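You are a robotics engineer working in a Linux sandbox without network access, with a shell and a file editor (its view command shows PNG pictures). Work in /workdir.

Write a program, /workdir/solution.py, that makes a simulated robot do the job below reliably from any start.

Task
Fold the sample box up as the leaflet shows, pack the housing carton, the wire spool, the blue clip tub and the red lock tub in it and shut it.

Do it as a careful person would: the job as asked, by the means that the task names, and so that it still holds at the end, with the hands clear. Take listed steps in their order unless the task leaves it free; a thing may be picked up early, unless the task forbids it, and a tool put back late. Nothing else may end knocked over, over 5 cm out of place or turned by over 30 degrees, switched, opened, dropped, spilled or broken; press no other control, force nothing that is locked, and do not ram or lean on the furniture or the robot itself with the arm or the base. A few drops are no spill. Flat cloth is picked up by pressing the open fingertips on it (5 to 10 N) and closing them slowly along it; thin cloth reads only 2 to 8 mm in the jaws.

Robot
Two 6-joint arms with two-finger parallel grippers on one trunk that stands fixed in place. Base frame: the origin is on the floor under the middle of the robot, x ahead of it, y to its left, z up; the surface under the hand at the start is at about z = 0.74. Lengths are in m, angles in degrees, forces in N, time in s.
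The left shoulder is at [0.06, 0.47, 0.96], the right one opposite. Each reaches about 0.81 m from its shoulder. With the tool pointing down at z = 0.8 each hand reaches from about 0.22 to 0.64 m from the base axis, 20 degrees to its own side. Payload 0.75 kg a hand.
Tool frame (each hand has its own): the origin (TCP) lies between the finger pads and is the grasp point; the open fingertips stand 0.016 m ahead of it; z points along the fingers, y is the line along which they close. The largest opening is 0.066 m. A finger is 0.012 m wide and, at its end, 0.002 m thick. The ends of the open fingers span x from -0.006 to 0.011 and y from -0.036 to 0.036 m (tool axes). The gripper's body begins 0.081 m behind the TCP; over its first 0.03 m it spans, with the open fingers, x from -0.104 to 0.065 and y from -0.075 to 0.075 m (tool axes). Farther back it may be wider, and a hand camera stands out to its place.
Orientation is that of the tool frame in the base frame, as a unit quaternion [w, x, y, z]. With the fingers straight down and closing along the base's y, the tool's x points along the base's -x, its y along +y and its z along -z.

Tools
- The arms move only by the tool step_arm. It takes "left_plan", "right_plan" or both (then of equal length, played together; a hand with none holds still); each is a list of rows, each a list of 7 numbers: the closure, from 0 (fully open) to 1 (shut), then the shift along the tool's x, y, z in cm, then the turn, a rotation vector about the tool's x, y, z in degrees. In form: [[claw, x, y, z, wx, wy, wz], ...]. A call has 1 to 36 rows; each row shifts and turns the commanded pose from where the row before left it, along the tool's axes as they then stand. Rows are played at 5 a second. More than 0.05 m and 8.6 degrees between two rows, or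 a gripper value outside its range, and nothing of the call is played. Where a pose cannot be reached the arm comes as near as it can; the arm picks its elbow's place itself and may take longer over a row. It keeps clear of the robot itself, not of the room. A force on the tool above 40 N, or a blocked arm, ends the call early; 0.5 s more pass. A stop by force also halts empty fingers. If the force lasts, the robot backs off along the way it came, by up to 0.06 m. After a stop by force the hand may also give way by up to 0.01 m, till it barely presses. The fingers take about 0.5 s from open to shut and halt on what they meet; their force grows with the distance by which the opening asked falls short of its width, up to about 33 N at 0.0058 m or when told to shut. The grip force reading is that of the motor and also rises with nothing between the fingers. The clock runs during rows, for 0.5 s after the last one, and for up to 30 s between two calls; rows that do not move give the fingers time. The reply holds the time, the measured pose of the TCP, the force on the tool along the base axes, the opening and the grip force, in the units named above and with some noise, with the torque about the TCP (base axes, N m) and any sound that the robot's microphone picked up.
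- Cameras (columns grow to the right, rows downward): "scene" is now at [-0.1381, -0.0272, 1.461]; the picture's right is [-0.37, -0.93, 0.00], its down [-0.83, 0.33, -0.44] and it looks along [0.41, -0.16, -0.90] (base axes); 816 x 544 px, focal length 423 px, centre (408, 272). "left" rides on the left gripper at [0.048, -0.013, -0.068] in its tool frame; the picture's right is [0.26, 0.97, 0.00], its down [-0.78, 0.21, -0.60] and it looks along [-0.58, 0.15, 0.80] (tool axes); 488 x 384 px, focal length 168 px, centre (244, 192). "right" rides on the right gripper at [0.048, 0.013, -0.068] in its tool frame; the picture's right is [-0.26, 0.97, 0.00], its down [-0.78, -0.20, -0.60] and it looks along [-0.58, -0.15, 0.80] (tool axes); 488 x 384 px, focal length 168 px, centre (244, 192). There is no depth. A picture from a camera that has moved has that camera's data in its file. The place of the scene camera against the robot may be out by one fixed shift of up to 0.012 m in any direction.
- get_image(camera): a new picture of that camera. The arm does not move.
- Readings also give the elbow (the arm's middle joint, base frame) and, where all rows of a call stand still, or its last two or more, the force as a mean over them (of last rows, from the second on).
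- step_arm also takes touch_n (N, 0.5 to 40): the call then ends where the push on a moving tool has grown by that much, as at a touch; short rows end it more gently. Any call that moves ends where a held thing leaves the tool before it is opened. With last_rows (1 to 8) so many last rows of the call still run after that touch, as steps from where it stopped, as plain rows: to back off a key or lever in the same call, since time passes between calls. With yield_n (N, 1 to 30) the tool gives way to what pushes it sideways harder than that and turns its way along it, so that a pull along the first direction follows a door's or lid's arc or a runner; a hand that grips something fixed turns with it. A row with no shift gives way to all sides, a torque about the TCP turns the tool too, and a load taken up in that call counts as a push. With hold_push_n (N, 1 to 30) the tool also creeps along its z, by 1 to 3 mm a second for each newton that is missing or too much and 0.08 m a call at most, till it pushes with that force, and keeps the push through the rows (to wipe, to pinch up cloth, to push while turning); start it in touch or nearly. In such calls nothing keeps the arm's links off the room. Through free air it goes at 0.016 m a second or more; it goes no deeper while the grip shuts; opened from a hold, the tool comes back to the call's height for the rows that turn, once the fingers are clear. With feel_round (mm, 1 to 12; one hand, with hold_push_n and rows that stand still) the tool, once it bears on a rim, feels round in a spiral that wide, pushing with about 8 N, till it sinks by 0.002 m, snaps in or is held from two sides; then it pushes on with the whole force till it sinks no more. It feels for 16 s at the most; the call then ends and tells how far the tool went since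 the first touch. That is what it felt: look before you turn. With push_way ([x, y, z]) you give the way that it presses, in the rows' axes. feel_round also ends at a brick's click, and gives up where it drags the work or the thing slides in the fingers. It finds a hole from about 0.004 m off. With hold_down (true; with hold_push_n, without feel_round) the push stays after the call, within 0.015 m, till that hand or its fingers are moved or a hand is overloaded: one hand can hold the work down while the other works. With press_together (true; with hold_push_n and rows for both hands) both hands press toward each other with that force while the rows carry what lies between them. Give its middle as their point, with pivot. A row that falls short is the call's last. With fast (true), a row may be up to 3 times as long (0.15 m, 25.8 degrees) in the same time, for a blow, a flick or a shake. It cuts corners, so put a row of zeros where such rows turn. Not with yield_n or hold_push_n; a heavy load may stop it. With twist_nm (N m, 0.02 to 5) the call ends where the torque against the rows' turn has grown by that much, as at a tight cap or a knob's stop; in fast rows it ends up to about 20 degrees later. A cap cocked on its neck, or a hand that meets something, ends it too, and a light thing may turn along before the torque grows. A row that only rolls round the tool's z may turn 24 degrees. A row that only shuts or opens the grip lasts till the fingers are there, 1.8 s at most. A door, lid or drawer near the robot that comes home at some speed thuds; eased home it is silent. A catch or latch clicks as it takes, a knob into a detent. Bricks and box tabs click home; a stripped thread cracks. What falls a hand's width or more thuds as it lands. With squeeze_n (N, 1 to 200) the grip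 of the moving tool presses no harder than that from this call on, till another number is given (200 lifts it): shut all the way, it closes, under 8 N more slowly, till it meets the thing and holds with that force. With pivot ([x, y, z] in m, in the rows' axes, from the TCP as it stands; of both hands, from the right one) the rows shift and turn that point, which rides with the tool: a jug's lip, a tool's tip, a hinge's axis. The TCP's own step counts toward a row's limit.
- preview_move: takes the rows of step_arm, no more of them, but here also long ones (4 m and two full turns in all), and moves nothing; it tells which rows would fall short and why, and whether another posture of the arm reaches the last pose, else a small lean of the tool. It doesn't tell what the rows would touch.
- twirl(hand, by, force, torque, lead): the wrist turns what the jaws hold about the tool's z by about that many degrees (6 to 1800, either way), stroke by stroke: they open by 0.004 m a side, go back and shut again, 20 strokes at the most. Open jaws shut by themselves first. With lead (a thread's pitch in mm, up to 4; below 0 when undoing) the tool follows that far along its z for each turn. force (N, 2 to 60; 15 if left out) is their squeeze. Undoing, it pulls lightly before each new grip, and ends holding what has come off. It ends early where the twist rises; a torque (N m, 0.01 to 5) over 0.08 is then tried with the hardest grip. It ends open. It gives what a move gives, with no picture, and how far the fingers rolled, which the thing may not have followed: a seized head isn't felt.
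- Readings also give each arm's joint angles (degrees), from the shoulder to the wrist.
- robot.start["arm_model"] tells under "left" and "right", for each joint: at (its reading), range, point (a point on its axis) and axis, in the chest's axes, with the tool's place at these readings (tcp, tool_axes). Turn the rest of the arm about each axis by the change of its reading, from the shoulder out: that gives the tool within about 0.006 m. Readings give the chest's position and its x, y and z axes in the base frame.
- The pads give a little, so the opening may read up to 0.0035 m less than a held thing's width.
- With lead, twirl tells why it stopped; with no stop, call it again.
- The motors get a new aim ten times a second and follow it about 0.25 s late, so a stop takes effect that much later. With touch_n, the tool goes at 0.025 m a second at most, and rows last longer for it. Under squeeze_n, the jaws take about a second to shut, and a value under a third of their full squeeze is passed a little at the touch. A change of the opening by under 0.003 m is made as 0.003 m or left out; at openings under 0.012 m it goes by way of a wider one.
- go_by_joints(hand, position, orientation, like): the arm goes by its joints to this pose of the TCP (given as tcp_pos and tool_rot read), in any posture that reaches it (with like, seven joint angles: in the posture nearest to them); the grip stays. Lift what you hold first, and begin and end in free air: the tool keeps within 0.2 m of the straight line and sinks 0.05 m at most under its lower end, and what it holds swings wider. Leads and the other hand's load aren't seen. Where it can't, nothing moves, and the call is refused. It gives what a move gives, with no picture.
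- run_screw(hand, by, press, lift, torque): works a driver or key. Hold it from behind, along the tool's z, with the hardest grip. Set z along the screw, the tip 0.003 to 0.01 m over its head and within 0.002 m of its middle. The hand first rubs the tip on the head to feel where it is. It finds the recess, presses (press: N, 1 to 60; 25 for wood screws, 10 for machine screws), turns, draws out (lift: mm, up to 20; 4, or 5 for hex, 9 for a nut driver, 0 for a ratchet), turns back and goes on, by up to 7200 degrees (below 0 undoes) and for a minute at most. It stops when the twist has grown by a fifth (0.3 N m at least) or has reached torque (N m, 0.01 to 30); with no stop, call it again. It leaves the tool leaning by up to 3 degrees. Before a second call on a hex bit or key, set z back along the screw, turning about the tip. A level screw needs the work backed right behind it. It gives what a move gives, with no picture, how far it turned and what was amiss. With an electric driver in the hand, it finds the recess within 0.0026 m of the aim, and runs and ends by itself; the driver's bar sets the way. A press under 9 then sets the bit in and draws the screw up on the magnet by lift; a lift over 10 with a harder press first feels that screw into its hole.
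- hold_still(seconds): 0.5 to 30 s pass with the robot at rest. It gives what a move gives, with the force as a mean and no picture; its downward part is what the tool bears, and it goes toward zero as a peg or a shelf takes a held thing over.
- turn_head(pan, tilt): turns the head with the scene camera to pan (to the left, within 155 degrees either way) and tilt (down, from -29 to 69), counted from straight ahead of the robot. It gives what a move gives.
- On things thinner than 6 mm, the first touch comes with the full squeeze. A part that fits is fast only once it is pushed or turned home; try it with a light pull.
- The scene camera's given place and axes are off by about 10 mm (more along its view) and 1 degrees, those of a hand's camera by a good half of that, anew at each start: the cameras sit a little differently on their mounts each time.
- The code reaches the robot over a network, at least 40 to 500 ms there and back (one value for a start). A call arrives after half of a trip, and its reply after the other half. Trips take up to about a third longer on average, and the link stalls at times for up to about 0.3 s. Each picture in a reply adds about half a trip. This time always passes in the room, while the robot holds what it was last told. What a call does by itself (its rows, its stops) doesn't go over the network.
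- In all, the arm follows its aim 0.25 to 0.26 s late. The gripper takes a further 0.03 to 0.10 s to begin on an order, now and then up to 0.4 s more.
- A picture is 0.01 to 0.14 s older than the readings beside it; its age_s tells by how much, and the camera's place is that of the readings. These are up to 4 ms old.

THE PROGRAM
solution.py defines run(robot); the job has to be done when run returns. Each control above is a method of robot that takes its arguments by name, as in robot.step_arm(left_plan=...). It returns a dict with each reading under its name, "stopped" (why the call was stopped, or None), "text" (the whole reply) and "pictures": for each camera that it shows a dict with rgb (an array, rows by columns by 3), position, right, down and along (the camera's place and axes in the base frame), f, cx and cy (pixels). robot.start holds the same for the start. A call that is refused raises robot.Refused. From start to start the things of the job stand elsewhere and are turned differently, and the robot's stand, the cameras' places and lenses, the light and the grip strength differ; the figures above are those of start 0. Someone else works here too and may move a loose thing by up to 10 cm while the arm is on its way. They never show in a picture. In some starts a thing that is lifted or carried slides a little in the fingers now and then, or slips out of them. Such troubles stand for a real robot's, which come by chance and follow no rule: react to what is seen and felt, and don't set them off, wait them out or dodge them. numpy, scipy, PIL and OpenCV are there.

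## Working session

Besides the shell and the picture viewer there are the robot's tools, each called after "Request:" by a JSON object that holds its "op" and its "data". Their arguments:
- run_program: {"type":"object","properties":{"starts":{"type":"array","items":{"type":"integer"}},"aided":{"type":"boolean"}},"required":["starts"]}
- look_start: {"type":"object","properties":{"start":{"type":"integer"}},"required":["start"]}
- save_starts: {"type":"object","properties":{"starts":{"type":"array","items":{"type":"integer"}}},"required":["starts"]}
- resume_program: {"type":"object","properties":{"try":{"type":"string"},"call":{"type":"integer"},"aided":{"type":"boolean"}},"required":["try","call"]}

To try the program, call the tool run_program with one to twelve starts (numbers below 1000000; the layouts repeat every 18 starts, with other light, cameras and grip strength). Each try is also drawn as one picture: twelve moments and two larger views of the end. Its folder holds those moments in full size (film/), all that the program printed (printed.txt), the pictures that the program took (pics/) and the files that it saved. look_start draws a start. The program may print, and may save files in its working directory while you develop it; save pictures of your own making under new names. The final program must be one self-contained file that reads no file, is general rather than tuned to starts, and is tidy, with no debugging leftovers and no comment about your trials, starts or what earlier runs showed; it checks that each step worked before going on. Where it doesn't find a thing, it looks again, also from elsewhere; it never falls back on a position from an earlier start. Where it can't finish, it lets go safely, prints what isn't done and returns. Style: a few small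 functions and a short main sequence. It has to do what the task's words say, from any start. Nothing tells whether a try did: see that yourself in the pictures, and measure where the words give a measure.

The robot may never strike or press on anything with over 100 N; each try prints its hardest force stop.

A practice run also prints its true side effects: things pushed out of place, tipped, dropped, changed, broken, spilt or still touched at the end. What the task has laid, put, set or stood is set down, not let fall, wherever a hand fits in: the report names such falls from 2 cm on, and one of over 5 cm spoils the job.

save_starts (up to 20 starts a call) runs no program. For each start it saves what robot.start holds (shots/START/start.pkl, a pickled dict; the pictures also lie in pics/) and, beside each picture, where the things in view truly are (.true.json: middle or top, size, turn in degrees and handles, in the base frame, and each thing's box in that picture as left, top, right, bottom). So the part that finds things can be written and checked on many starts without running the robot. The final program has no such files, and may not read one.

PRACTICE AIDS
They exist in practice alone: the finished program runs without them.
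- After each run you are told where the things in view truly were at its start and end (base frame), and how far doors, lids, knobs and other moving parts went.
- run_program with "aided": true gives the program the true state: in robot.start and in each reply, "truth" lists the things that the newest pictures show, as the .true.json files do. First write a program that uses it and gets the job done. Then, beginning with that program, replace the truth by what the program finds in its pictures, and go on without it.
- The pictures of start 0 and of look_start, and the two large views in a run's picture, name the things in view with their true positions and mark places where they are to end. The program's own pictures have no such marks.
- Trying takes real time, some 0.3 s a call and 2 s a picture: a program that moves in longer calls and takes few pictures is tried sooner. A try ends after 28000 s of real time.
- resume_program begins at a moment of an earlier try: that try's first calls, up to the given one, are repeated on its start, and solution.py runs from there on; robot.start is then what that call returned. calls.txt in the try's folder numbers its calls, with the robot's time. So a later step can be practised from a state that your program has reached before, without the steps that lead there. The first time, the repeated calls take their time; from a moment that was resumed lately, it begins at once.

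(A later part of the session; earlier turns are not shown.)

View /workdir/v/a.png

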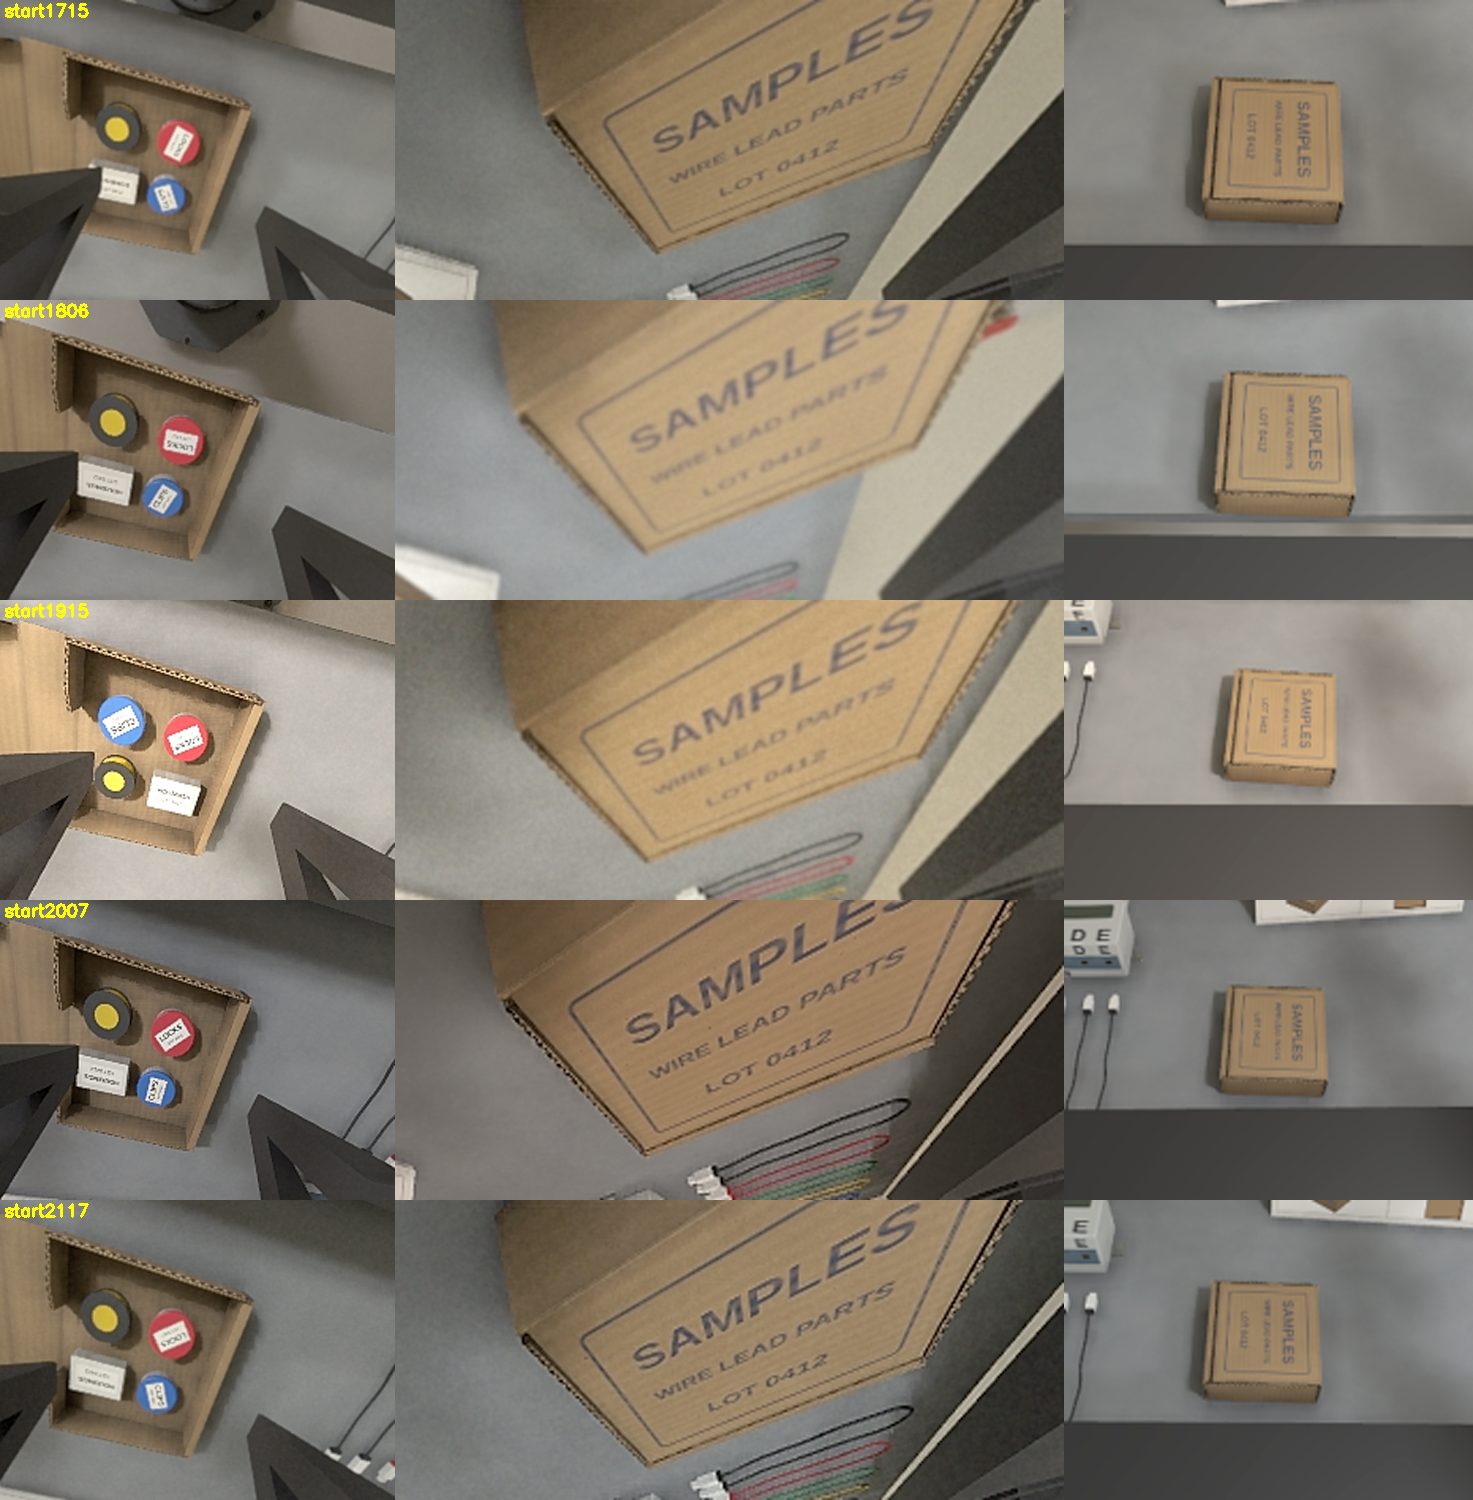

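Request:
{"op": "run_program", "data": {"starts": [2300,2408,2510,2605,2716,2825]}}

```text
start 2300: the program ran to its end; ended at 891 s after 412 calls; force stops 0; side effects: none; picture: runs/090_start2300/film.png
truly, at the start (base frame, m): sample box middle [0.377, -0.211, 0.741], turned 145.0 degrees; housing carton middle [0.513, 0.103, 0.751], turned -119.0 degrees; sample box inside top [0.376, -0.212, 0.743], turned 145.0 degrees; wire spool middle [0.378, 0.039, 0.751], turned 30.0 degrees; blue clip tub middle [0.432, 0.174, 0.751], turned -150.0 degrees; red lock tub middle [0.276, 0.058, 0.751], turned 143.0 degrees; sample box right side middle [0.287, -0.148, 0.741], turned to 0.0 degrees (shut 90.0, open 0.0); sample box right front ear middle [0.348, -0.06, 0.741], turned to -0.0 degrees (shut 90.0, open 0.0); sample box right back ear middle [0.227, -0.234, 0.741], turned to 0.0 degrees (shut 90.0, open 0.0); sample box front wall middle [0.437, -0.125, 0.741], turned to -0.0 degrees (shut 90.0, open 0.0); sample box back wall middle [0.317, -0.297, 0.741], turned to -0.0 degrees (shut 90.0, open 0.0); sample box wall top middle [0.453, -0.102, 0.741], turned to -0.0 degrees (shut 90.0, open 0.0); sample box inner wall middle [0.468, -0.081, 0.741], turned to 0.0 degrees (shut 90.0, open 0.0); sample box left side middle [0.468, -0.274, 0.741], turned to 0.0 degrees (shut 90.0, open 0.0); sample box left front ear middle [0.529, -0.186, 0.741], turned to -0.0 degrees (shut 90.0, open 0.0); black test lead middle [0.348, 0.279, 0.743]
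truly, at the end (base frame, m): sample box middle [0.347, -0.018, 0.741], turned 176.0 degrees; housing carton middle [0.375, -0.053, 0.754], turned -94.0 degrees; sample box inside top [0.347, -0.019, 0.743], turned 176.0 degrees; wire spool middle [0.311, -0.046, 0.754], turned -11.0 degrees; blue clip tub middle [0.379, 0.011, 0.754], turned 156.0 degrees; red lock tub middle [0.316, 0.015, 0.754], turned 112.0 degrees; red test lead middle [0.348, 0.377, 0.743]; black test lead middle [0.348, 0.279, 0.743]; red lead plug middle [0.467, 0.4, 0.746], turned -90.0 degrees; green lead plug middle [0.467, 0.452, 0.746], turned -90.0 degrees; red lead plug middle [0.467, 0.354, 0.746], turned -90.0 degrees; black lead plug middle [0.467, 0.302, 0.746], turned -90.0 degrees; black lead plug middle [0.467, 0.256, 0.746], turned -90.0 degrees; orange t-shirt middle [0.411, -0.699, 0.77], its own corners (two of the hem, then the upper outer ends) [[0.357, -0.717, 0.741], [0.369, -0.654, 0.741], [0.398, -0.603, 0.741], [0.457, -0.721, 0.745]], the middle of its top edge [0.4, -0.646, 0.771], 21% lying open
truly, parts that move: sample box right side turns from 90 (shut) to 0 (open) degrees: 0 at the start, 0 to 145.3 on the way, 89.2 at the end; sample box right front ear turns from 90 (shut) to 0 (open) degrees: -0 at the start, -19.9 to 145.5 on the way, 89.6 at the end; sample box right back ear turns from 90 (shut) to 0 (open) degrees: 0 at the start, -20.3 to 157 on the way, 89.4 at the end; sample box front wall turns from 90 (shut) to 0 (open) degrees: -0 at the start, -1.1 to 91.2 on the way, 89.4 at the end; sample box back wall turns from 90 (shut) to 0 (open) degrees: -0 at the start, -2.2 to 90.5 on the way, 87.3 at the end; sample box wall top turns from 90 (shut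) to 0 (open) degrees: -0 at the start, -0.3 to 96.8 on the way, 89.2 at the end; sample box inner wall turns from 90 (shut) to 0 (open) degrees: 0 at the start, 0 to 108.7 on the way, 89.9 at the end; sample box left side turns from 90 (shut) to 0 (open) degrees: 0 at the start, 0 to 141.1 on the way, 89.2 at the end
The box is folded, packed and shut.

start 2408: the program ran to its end; ended at 881 s after 376 calls; force stops 0; side effects: none; picture: runs/090_start2408/film.png
truly, at the start (base frame, m): sample box middle [0.377, -0.211, 0.741], turned 145.0 degrees; housing carton middle [0.513, 0.104, 0.751], turned -119.0 degrees; sample box inside top [0.376, -0.212, 0.743], turned 145.0 degrees; wire spool middle [0.378, 0.039, 0.751], turned 30.0 degrees; blue clip tub middle [0.432, 0.174, 0.751], turned -150.0 degrees; red lock tub middle [0.276, 0.058, 0.751], turned 143.0 degrees; sample box back wall middle [0.317, -0.297, 0.741], turned to -0.0 degrees (shut 90.0, open 0.0); sample box right side middle [0.287, -0.148, 0.741], turned to 0.0 degrees (shut 90.0, open 0.0); sample box left side middle [0.468, -0.274, 0.741], turned to 0.0 degrees (shut 90.0, open 0.0); sample box right back ear middle [0.227, -0.234, 0.741], turned to 0.0 degrees (shut 90.0, open 0.0); sample box front wall middle [0.437, -0.124, 0.741], turned to -0.0 degrees (shut 90.0, open 0.0); sample box left back ear middle [0.408, -0.36, 0.741], turned to 0.0 degrees (shut 90.0, open 0.0); black test lead middle [0.348, 0.279, 0.743]; sample box wall top middle [0.453, -0.102, 0.741], turned to -0.0 degrees (shut 90.0, open 0.0); sample box right front ear middle [0.348, -0.06, 0.741], turned to -0.0 degrees (shut 90.0, open 0.0); sample box lid middle [0.26,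 -0.379, 0.741], turned to -0.0 degrees (shut 90.0, open 0.0)
truly, at the end (base frame, m): sample box middle [0.341, -0.024, 0.741], turned 178.0 degrees; housing carton middle [0.371, -0.059, 0.754], turned -92.0 degrees; sample box inside top [0.341, -0.026, 0.743], turned 178.0 degrees; wire spool middle [0.306, -0.057, 0.754], turned -9.0 degrees; blue clip tub middle [0.372, 0.006, 0.754], turned 157.0 degrees; red lock tub middle [0.309, 0.007, 0.754], turned 114.0 degrees; red test lead middle [0.348, 0.377, 0.743]; black test lead middle [0.348, 0.279, 0.743]; red lead plug middle [0.467, 0.4, 0.746], turned -90.0 degrees; green lead plug middle [0.467, 0.452, 0.746], turned -90.0 degrees; red lead plug middle [0.467, 0.354, 0.746], turned -90.0 degrees; black lead plug middle [0.467, 0.302, 0.746], turned -90.0 degrees; black lead plug middle [0.467, 0.256, 0.746], turned -90.0 degrees; sample box right back ear middle [0.279, -0.101, 0.765], turned to 89.4 degrees (shut 90.0, open 0.0); orange t-shirt middle [0.411, -0.699, 0.77], its own corners (two of the hem, then the upper outer ends) [[0.357, -0.717, 0.741], [0.369, -0.654, 0.741], [0.399, -0.602, 0.741], [0.457, -0.72, 0.745]], the middle of its top edge [0.4, -0.646, 0.771], 21% lying open
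truly, parts that move: sample box back wall turns from 90 (shut) to 0 (open) degrees: -0 at the start, -3.4 to 90.5 on the way, 87.3 at the end; sample box right side turns from 90 (shut) to 0 (open) degrees: 0 at the start, 0 to 147.1 on the way, 89.3 at the end; sample box left side turns from 90 (shut) to 0 (open) degrees: 0 at the start, 0 to 142.6 on the way, 89.3 at the end; sample box right back ear turns from 90 (shut) to 0 (open) degrees: 0 at the start, -25.3 to 157.9 on the way, 89.4 at the end; sample box front wall turns from 90 (shut) to 0 (open) degrees: -0 at the start, -1.7 to 90.8 on the way, 89.4 at the end; sample box left back ear turns from 90 (shut) to 0 (open) degrees: 0 at the start, -13.6 to 154.5 on the way, 89.4 at the end; sample box wall top turns from 90 (shut) to 0 (open) degrees: -0 at the start, -0.3 to 98.1 on the way, 89.6 at the end; sample box right front ear turns from 90 (shut) to 0 (open) degrees: -0 at the start, -24.9 to 145.9 on the way, 89.6 at the end
The box is folded, packed and shut.

start 2510: the program ran to its end; ended at 990 s after 436 calls; force stops 6, the hardest at 40 N; side effects: none; picture: runs/090_start2510/film.png
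truly, at the start (base frame, m): sample box middle [0.437, -0.083, 0.741], turned 156.0 degrees; housing carton middle [0.415, 0.233, 0.751], turned 115.0 degrees; sample box inside top [0.436, -0.085, 0.743], turned 156.0 degrees; wire spool middle [0.502, 0.177, 0.751], turned 65.0 degrees; blue clip tub middle [0.629, 0.251, 0.751], turned 84.0 degrees; red lock tub middle [0.579, 0.124, 0.751], turned -164.0 degrees; sample box right side middle [0.336, -0.039, 0.741], turned to 0.0 degrees (shut 90.0, open 0.0); sample box right back ear middle [0.294, -0.134, 0.741], turned to 0.0 degrees (shut 90.0, open 0.0); sample box right front ear middle [0.38, 0.06, 0.741], turned to -0.0 degrees (shut 90.0, open 0.0); sample box back wall middle [0.394, -0.179, 0.741], turned to -0.0 degrees (shut 90.0, open 0.0); sample box right lid wing middle [0.261, -0.233, 0.741], turned to 0.0 degrees (shut 90.0, open 0.0); sample box front wall middle [0.479, 0.013, 0.741], turned to -0.0 degrees (shut 90.0, open 0.0); sample box lid middle [0.354, -0.271, 0.741], turned to 0.0 degrees (shut 90.0, open 0.0); sample box wall top middle [0.49, 0.038, 0.741], turned to -0.0 degrees (shut 90.0, open 0.0); sample box inner wall middle [0.501, 0.062, 0.741], turned to 0.0 degrees (shut 90.0, open 0.0); sample box left side middle [0.538, -0.128, 0.741], turned to 0.0 degrees (shut 90.0, open 0.0)
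truly, at the end (base frame, m): sample box middle [0.351, -0.029, 0.741], turned -179.0 degrees; housing carton middle [0.383, -0.062, 0.754], turned 92.0 degrees; sample box inside top [0.351, -0.031, 0.743], turned -179.0 degrees; wire spool middle [0.319, -0.063, 0.754], turned 11.0 degrees; blue clip tub middle [0.382, 0.004, 0.754], turned 17.0 degrees; red lock tub middle [0.316, 0.003, 0.754], turned -178.0 degrees; sample box lid flap middle [0.355, -0.233, 0.899], turned to 69.9 degrees (shut 90.0, open 0.0); sample box right lid wing middle [0.271, -0.188, 0.835], turned to 85.0 degrees (shut 90.0, open 0.0); sample box lid middle [0.354, -0.199, 0.822], turned to 31.8 degrees (shut 90.0, open 0.0); black test lead middle [0.398, 0.379, 0.743]; red test lead middle [0.398, 0.477, 0.743]; sample box left lid wing middle [0.438, -0.185, 0.835], turned to 85.5 degrees (shut 90.0, open 0.0); orange t-shirt middle [0.461, -0.599, 0.77], its own corners (two of the hem, then the upper outer ends) [[0.407, -0.617, 0.741], [0.419, -0.554, 0.741], [0.448, -0.503, 0.741], [0.507, -0.621, 0.745]], the middle of its top edge [0.45, -0.546, 0.771], 21% lying open; black lead plug middle [0.517, 0.402, 0.746], turned -90.0 degrees; red lead plug middle [0.517, 0.454, 0.746], turned -90.0 degrees; black lead plug middle [0.517, 0.356, 0.746], turned -90.0 degrees
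truly, parts that move: sample box right side turns from 90 (shut) to 0 (open) degrees: 0 at the start, 0 to 146.8 on the way, 89.1 at the end; sample box right back ear turns from 90 (shut) to 0 (open) degrees: 0 at the start, -24.3 to 156.9 on the way, 92.1 at the end; sample box right front ear turns from 90 (shut) to 0 (open) degrees: -0 at the start, -23.9 to 144.4 on the way, 89.6 at the end; sample box back wall turns from 90 (shut) to 0 (open) degrees: -0 at the start, -3.8 to 62.1 on the way, 22.4 at the end; sample box right lid wing turns from 90 (shut) to 0 (open) degrees: 0 at the start, 0 to 147.7 on the way, 85 at the end; sample box front wall turns from 90 (shut) to 0 (open) degrees: -0 at the start, -3.7 to 90.9 on the way, 89.4 at the end; sample box lid turns from 90 (shut) to 0 (open) degrees: 0 at the start, -3.6 to 68 on the way, 31.8 at the end; sample box wall top turns from 90 (shut) to 0 (open) degrees: -0 at the start, -0.3 to 97.5 on the way, 87.4 at the end
Trouble: stopped in row 11 (right hand): the force on the tool passed its limit at 40 N (the readings are from after the stop); the commanded pose is now the measured one
Trouble: stopped in row 4 (right hand): the force on the tool passed its limit at 40 N (the readings are from after the stop); the commanded pose is now the measured one
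Trouble: stopped in row 4 (right hand): the force on the tool passed its limit at 40 N (the readings are from after the stop); the commanded pose is now the measured one
Trouble: stopped in row 4 (right hand): the force on the tool passed its limit at 40 N (the readings are from after the stop); the commanded pose is now the measured one
Trouble: stopped in row 4 (right hand): the force on the tool passed its limit at 40 N (the readings are from after the stop); the commanded pose is now the measured one
Trouble: stopped in row 3 (right hand): the force on the tool passed its limit at 40 N (the readings are from after the stop); the commanded pose is now the measured one
Not done: shut the lid

start 2605: the program ran to its end; ended at 966 s after 384 calls; force stops 0; side effects: none; picture: runs/090_start2605/film.png
truly, at the start (base frame, m): sample box middle [0.341, -0.224, 0.741], turned 162.0 degrees; housing carton middle [0.438, 0.169, 0.751], turned 164.0 degrees; sample box inside top [0.34, -0.225, 0.743], turned 162.0 degrees; wire spool middle [0.418, 0.062, 0.751], turned 60.0 degrees; blue clip tub middle [0.501, 0.067, 0.751], turned 32.0 degrees; red lock tub middle [0.292, 0.16, 0.751], turned 157.0 degrees; sample box front wall middle [0.373, -0.124, 0.741], turned to -0.0 degrees (shut 90.0, open 0.0); sample box right front ear middle [0.269, -0.087, 0.741], turned to -0.0 degrees (shut 90.0, open 0.0); sample box wall top middle [0.382, -0.098, 0.741], turned to -0.0 degrees (shut 90.0, open 0.0); sample box inner wall middle [0.39, -0.073, 0.741], turned to 0.0 degrees (shut 90.0, open 0.0); sample box right side middle [0.236, -0.189, 0.741], turned to 0.0 degrees (shut 90.0, open 0.0); sample box left front ear middle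 [0.479, -0.156, 0.741], turned to -0.0 degrees (shut 90.0, open 0.0); sample box left side middle [0.445, -0.258, 0.741], turned to 0.0 degrees (shut 90.0, open 0.0); sample box back wall middle [0.308, -0.324, 0.741], turned to -0.0 degrees (shut 90.0, open 0.0); sample box right back ear middle [0.204, -0.289, 0.741], turned to 0.0 degrees (shut 90.0, open 0.0); black test lead middle [0.348, 0.279, 0.743]
truly, at the end (base frame, m): sample box middle [0.336, -0.035, 0.741], turned 180.0 degrees; housing carton middle [0.365, -0.069, 0.754], turned 89.0 degrees; sample box inside top [0.336, -0.037, 0.743], turned 180.0 degrees; wire spool middle [0.301, -0.068, 0.754], turned 18.0 degrees; blue clip tub middle [0.365, -0.008, 0.754], turned -16.0 degrees; red lock tub middle [0.301, -0.006, 0.754], turned 121.0 degrees; red test lead middle [0.348, 0.377, 0.743]; black test lead middle [0.348, 0.279, 0.743]; red lead plug middle [0.467, 0.4, 0.746], turned -90.0 degrees; green lead plug middle [0.467, 0.452, 0.746], turned -90.0 degrees; red lead plug middle [0.467, 0.354, 0.746], turned -90.0 degrees; black lead plug middle [0.467, 0.302, 0.746], turned -90.0 degrees; black lead plug middle [0.467, 0.256, 0.746], turned -90.0 degrees; sample box right back ear middle [0.275, -0.113, 0.765], turned to 89.4 degrees (shut 90.0, open 0.0); orange t-shirt middle [0.411, -0.699, 0.77], its own corners (two of the hem, then the upper outer ends) [[0.357, -0.717, 0.741], [0.369, -0.654, 0.741], [0.398, -0.603, 0.741], [0.457, -0.721, 0.745]], the middle of its top edge [0.4, -0.646, 0.771], 21% lying open; sample box back wall middle [0.335, -0.118, 0.765], turned to 87.3 degrees (shut 90.0, open 0.0)
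truly, parts that move: sample box front wall turns from 90 (shut) to 0 (open) degrees: -0 at the start, -1 to 91.2 on the way, 89.4 at the end; sample box right front ear turns from 90 (shut) to 0 (open) degrees: -0 at the start, -20.5 to 145.5 on the way, 89.6 at the end; sample box wall top turns from 90 (shut) to 0 (open) degrees: -0 at the start, -0.3 to 97.5 on the way, 89.3 at the end; sample box inner wall turns from 90 (shut) to 0 (open) degrees: 0 at the start, 0 to 109.6 on the way, 89.8 at the end; sample box right side turns from 90 (shut) to 0 (open) degrees: 0 at the start, 0 to 145.4 on the way, 89.2 at the end; sample box left front ear turns from 90 (shut) to 0 (open) degrees: -0 at the start, -12 to 142 on the way, 89.6 at the end; sample box left side turns from 90 (shut) to 0 (open) degrees: 0 at the start, 0 to 142 on the way, 89.2 at the end; sample box back wall turns from 90 (shut) to 0 (open) degrees: -0 at the start, -3.4 to 90.5 on the way, 87.3 at the end
The box is folded, packed and shut.

start 2716: the program ran to its end; ended at 853 s after 395 calls; force stops 0; side effects: none; picture: runs/090_start2716/film.png
truly, at the start (base frame, m): sample box middle [0.439, -0.238, 0.741], turned -179.0 degrees; housing carton middle [0.324, 0.112, 0.751], turned 1.0 degrees; sample box inside top [0.439, -0.24, 0.743], turned -179.0 degrees; wire spool middle [0.447, 0.015, 0.751], turned 144.0 degrees; blue clip tub middle [0.585, -0.027, 0.751], turned 80.0 degrees; red lock tub middle [0.618, 0.085, 0.751], turned 84.0 degrees; sample box back wall middle [0.441, -0.343, 0.741], turned to -0.0 degrees (shut 90.0, open 0.0); sample box right back ear middle [0.331, -0.345, 0.741], turned to 0.0 degrees (shut 90.0, open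 0.0); sample box lid middle [0.443, -0.443, 0.741], turned to 0.0 degrees (shut 90.0, open 0.0); sample box left back ear middle [0.551, -0.341, 0.741], turned to 0.0 degrees (shut 90.0, open 0.0); sample box right side middle [0.329, -0.24, 0.741], turned to 0.0 degrees (shut 90.0, open 0.0); sample box right lid wing middle [0.343, -0.448, 0.741], turned to 0.0 degrees (shut 90.0, open 0.0); sample box left side middle [0.549, -0.236, 0.741], turned to 0.0 degrees (shut 90.0, open 0.0); sample box left lid wing middle [0.543, -0.444, 0.741], turned to 0.0 degrees (shut 90.0, open 0.0); sample box front wall middle [0.437, -0.133, 0.741], turned to -0.0 degrees (shut 90.0, open 0.0); sample box lid flap middle [0.445, -0.539, 0.741], turned to 0.0 degrees (shut 90.0, open 0.0)
truly, at the end (base frame, m): sample box middle [0.332, -0.025, 0.741], turned 178.0 degrees; housing carton middle [0.361, -0.062, 0.754], turned -92.0 degrees; sample box inside top [0.332, -0.027, 0.743], turned 178.0 degrees; wire spool middle [0.297, -0.059, 0.754], turned 102.0 degrees; blue clip tub middle [0.366, 0.004, 0.754], turned 127.0 degrees; red lock tub middle [0.299, 0.005, 0.754], turned 27.0 degrees; red test lead middle [0.398, 0.327, 0.743]; black test lead middle [0.398, 0.229, 0.743]; green lead plug middle [0.517, 0.402, 0.746], turned -90.0 degrees; red lead plug middle [0.517, 0.35, 0.746], turned -90.0 degrees; sample box right back ear middle [0.269, -0.101, 0.765], turned to 89.4 degrees (shut 90.0, open 0.0)
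truly, parts that move: sample box back wall turns from 90 (shut) to 0 (open) degrees: -0 at the start, -3.7 to 90.5 on the way, 87.3 at the end; sample box right back ear turns from 90 (shut) to 0 (open) degrees: 0 at the start, -23.2 to 157.9 on the way, 89.4 at the end; sample box lid turns from 90 (shut) to 0 (open) degrees: 0 at the start, -8.6 to 92.6 on the way, 92.6 at the end; sample box left back ear turns from 90 (shut) to 0 (open) degrees: 0 at the start, -12.4 to 154.7 on the way, 89.4 at the end; sample box right side turns from 90 (shut) to 0 (open) degrees: 0 at the start, 0 to 146.4 on the way, 89.2 at the end; sample box right lid wing turns from 90 (shut) to 0 (open) degrees: 0 at the start, 0 to 147.9 on the way, 87.7 at the end; sample box left side turns from 90 (shut) to 0 (open) degrees: 0 at the start, 0 to 142.1 on the way, 89.2 at the end; sample box left lid wing turns from 90 (shut) to 0 (open) degrees: 0 at the start, -0.4 to 148.2 on the way, 87.6 at the end
The box is folded, packed and shut.

start 2825: the program ran to its end; ended at 840 s after 375 calls; force stops 1, the hardest at 40 N; side effects: none; picture: runs/090_start2825/film.png
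truly, at the start (base frame, m): sample box middle [0.405, -0.088, 0.741], turned -167.0 degrees; housing carton middle [0.526, 0.156, 0.751], turned 96.0 degrees; sample box inside top [0.406, -0.09, 0.743], turned -167.0 degrees; wire spool middle [0.642, 0.203, 0.751], turned 96.0 degrees; blue clip tub middle [0.338, 0.178, 0.751], turned 103.0 degrees; red lock tub middle [0.302, 0.339, 0.751], turned -3.0 degrees; black lead plug middle [0.467, 0.406, 0.746], turned -90.0 degrees; black test lead middle [0.348, 0.429, 0.743]; black lead plug middle [0.467, 0.452, 0.746], turned -90.0 degrees; red lead plug middle [0.467, 0.504, 0.746], turned -90.0 degrees; sample box inner wall middle [0.369, 0.066, 0.741], turned to 0.0 degrees (shut 90.0, open 0.0); sample box right side middle [0.298, -0.113, 0.741], turned to 0.0 degrees (shut 90.0, open 0.0); sample box right front ear middle [0.274, -0.009, 0.741], turned to -0.0 degrees (shut 90.0, open 0.0); red test lead middle [0.348, 0.527, 0.743]; sample box wall top middle [0.375, 0.041, 0.741], turned to -0.0 degrees (shut 90.0, open 0.0); sample box front wall middle [0.381, 0.014, 0.741], turned to -0.0 degrees (shut 90.0, open 0.0)
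truly, at the end (base frame, m): sample box middle [0.339, -0.024, 0.741], turned 178.0 degrees; housing carton middle [0.367, -0.06, 0.754], turned 88.0 degrees; sample box inside top [0.338, -0.026, 0.743], turned 178.0 degrees; wire spool middle [0.305, -0.056, 0.754], turned 29.0 degrees; blue clip tub middle [0.371, 0.005, 0.754], turned 55.0 degrees; red lock tub middle [0.306, 0.006, 0.754], turned -66.0 degrees; black test lead middle [0.348, 0.429, 0.743]; red test lead middle [0.348, 0.527, 0.743]; orange t-shirt middle [0.411, -0.549, 0.77], its own corners (two of the hem, then the upper outer ends) [[0.357, -0.567, 0.741], [0.369, -0.504, 0.741], [0.398, -0.453, 0.741], [0.457, -0.571, 0.745]], the middle of its top edge [0.4, -0.496, 0.771], 21% lying open; black lead plug middle [0.467, 0.406, 0.746], turned -90.0 degrees; black lead plug middle [0.467, 0.452, 0.746], turned -90.0 degrees; red lead plug middle [0.467, 0.504, 0.746], turned -90.0 degrees; red lead plug middle [0.467, 0.55, 0.746], turned -90.0 degrees; sample box right back ear middle [0.276, -0.101, 0.765], turned to 89.4 degrees (shut 90.0, open 0.0); green lead plug middle [0.467, 0.602, 0.746], turned -90.0 degrees; sample box back wall middle [0.336, -0.107, 0.765], turned to 87.3 degrees (shut 90.0, open 0.0)
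truly, parts that move: sample box inner wall turns from 90 (shut) to 0 (open) degrees: 0 at the start, 0 to 108.5 on the way, 90.4 at the end; sample box right side turns from 90 (shut) to 0 (open) degrees: 0 at the start, 0 to 145.3 on the way, 89.2 at the end; sample box right front ear turns from 90 (shut) to 0 (open) degrees: -0 at the start, -20.2 to 145.3 on the way, 89.6 at the end; sample box wall top turns from 90 (shut) to 0 (open) degrees: -0 at the start, -0.3 to 97.2 on the way, 88.7 at the end; sample box front wall turns from 90 (shut) to 0 (open) degrees: -0 at the start, -3.3 to 91.1 on the way, 89.4 at the end; sample box right back ear turns from 90 (shut) to 0 (open) degrees: 0 at the start, -20.6 to 157 on the way, 89.4 at the end; sample box back wall turns from 90 (shut) to 0 (open) degrees: -0 at the start, -1.8 to 90.5 on the way, 87.3 at the end; sample box left side turns from 90 (shut) to 0 (open) degrees: 0 at the start, 0 to 142.3 on the way, 89.2 at the end
The box is folded, packed and shut.
```

```bash
cd /workdir && md5sum solution.py keep/v4.py && ls runs/090_start2510 && cat runs/090_start2510/printed.txt | tail -60 && ls runs/090_start2510/pics | tail -40
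```

```text
7f498da747200bda56b082e2f42c09be  solution.py
7f498da747200bda56b082e2f42c09be  keep/v4.py
calls.txt
film
film.png
pics
printed.txt
solution.py
Trouble: stopped in row 11 (right hand): the force on the tool passed its limit at 40 N (the readings are from after the stop); the commanded pose is now the measured one
Trouble: stopped in row 4 (right hand): the force on the tool passed its limit at 40 N (the readings are from after the stop); the commanded pose is now the measured one
Trouble: stopped in row 4 (right hand): the force on the tool passed its limit at 40 N (the readings are from after the stop); the commanded pose is now the measured one
Trouble: stopped in row 4 (right hand): the force on the tool passed its limit at 40 N (the readings are from after the stop); the commanded pose is now the measured one
Trouble: stopped in row 4 (right hand): the force on the tool passed its limit at 40 N (the readings are from after the stop); the commanded pose is now the measured one
Trouble: stopped in row 3 (right hand): the force on the tool passed its limit at 40 N (the readings are from after the stop); the commanded pose is now the measured one
Not done: shut the lid
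398_scene.json
398_scene.png
400_left.json
400_left.png
410_scene.json
410_scene.png
412_right.json
412_right.png
414_scene.json
414_scene.png
416_left.json
416_left.png
426_scene.json
426_scene.png
428_right.json
428_right.png
430_scene.json
430_scene.png
432_left.json
432_left.png
442_scene.json
442_scene.png
444_right.json
444_right.png
446_scene.json
446_scene.png
449_right.json
449_right.png
454_scene.json
454_scene.png
456_left.json
456_left.png
466_scene.json
466_scene.png
468_right.json
468_right.png
470_scene.json
470_scene.png
472_left.json
472_left.png
```

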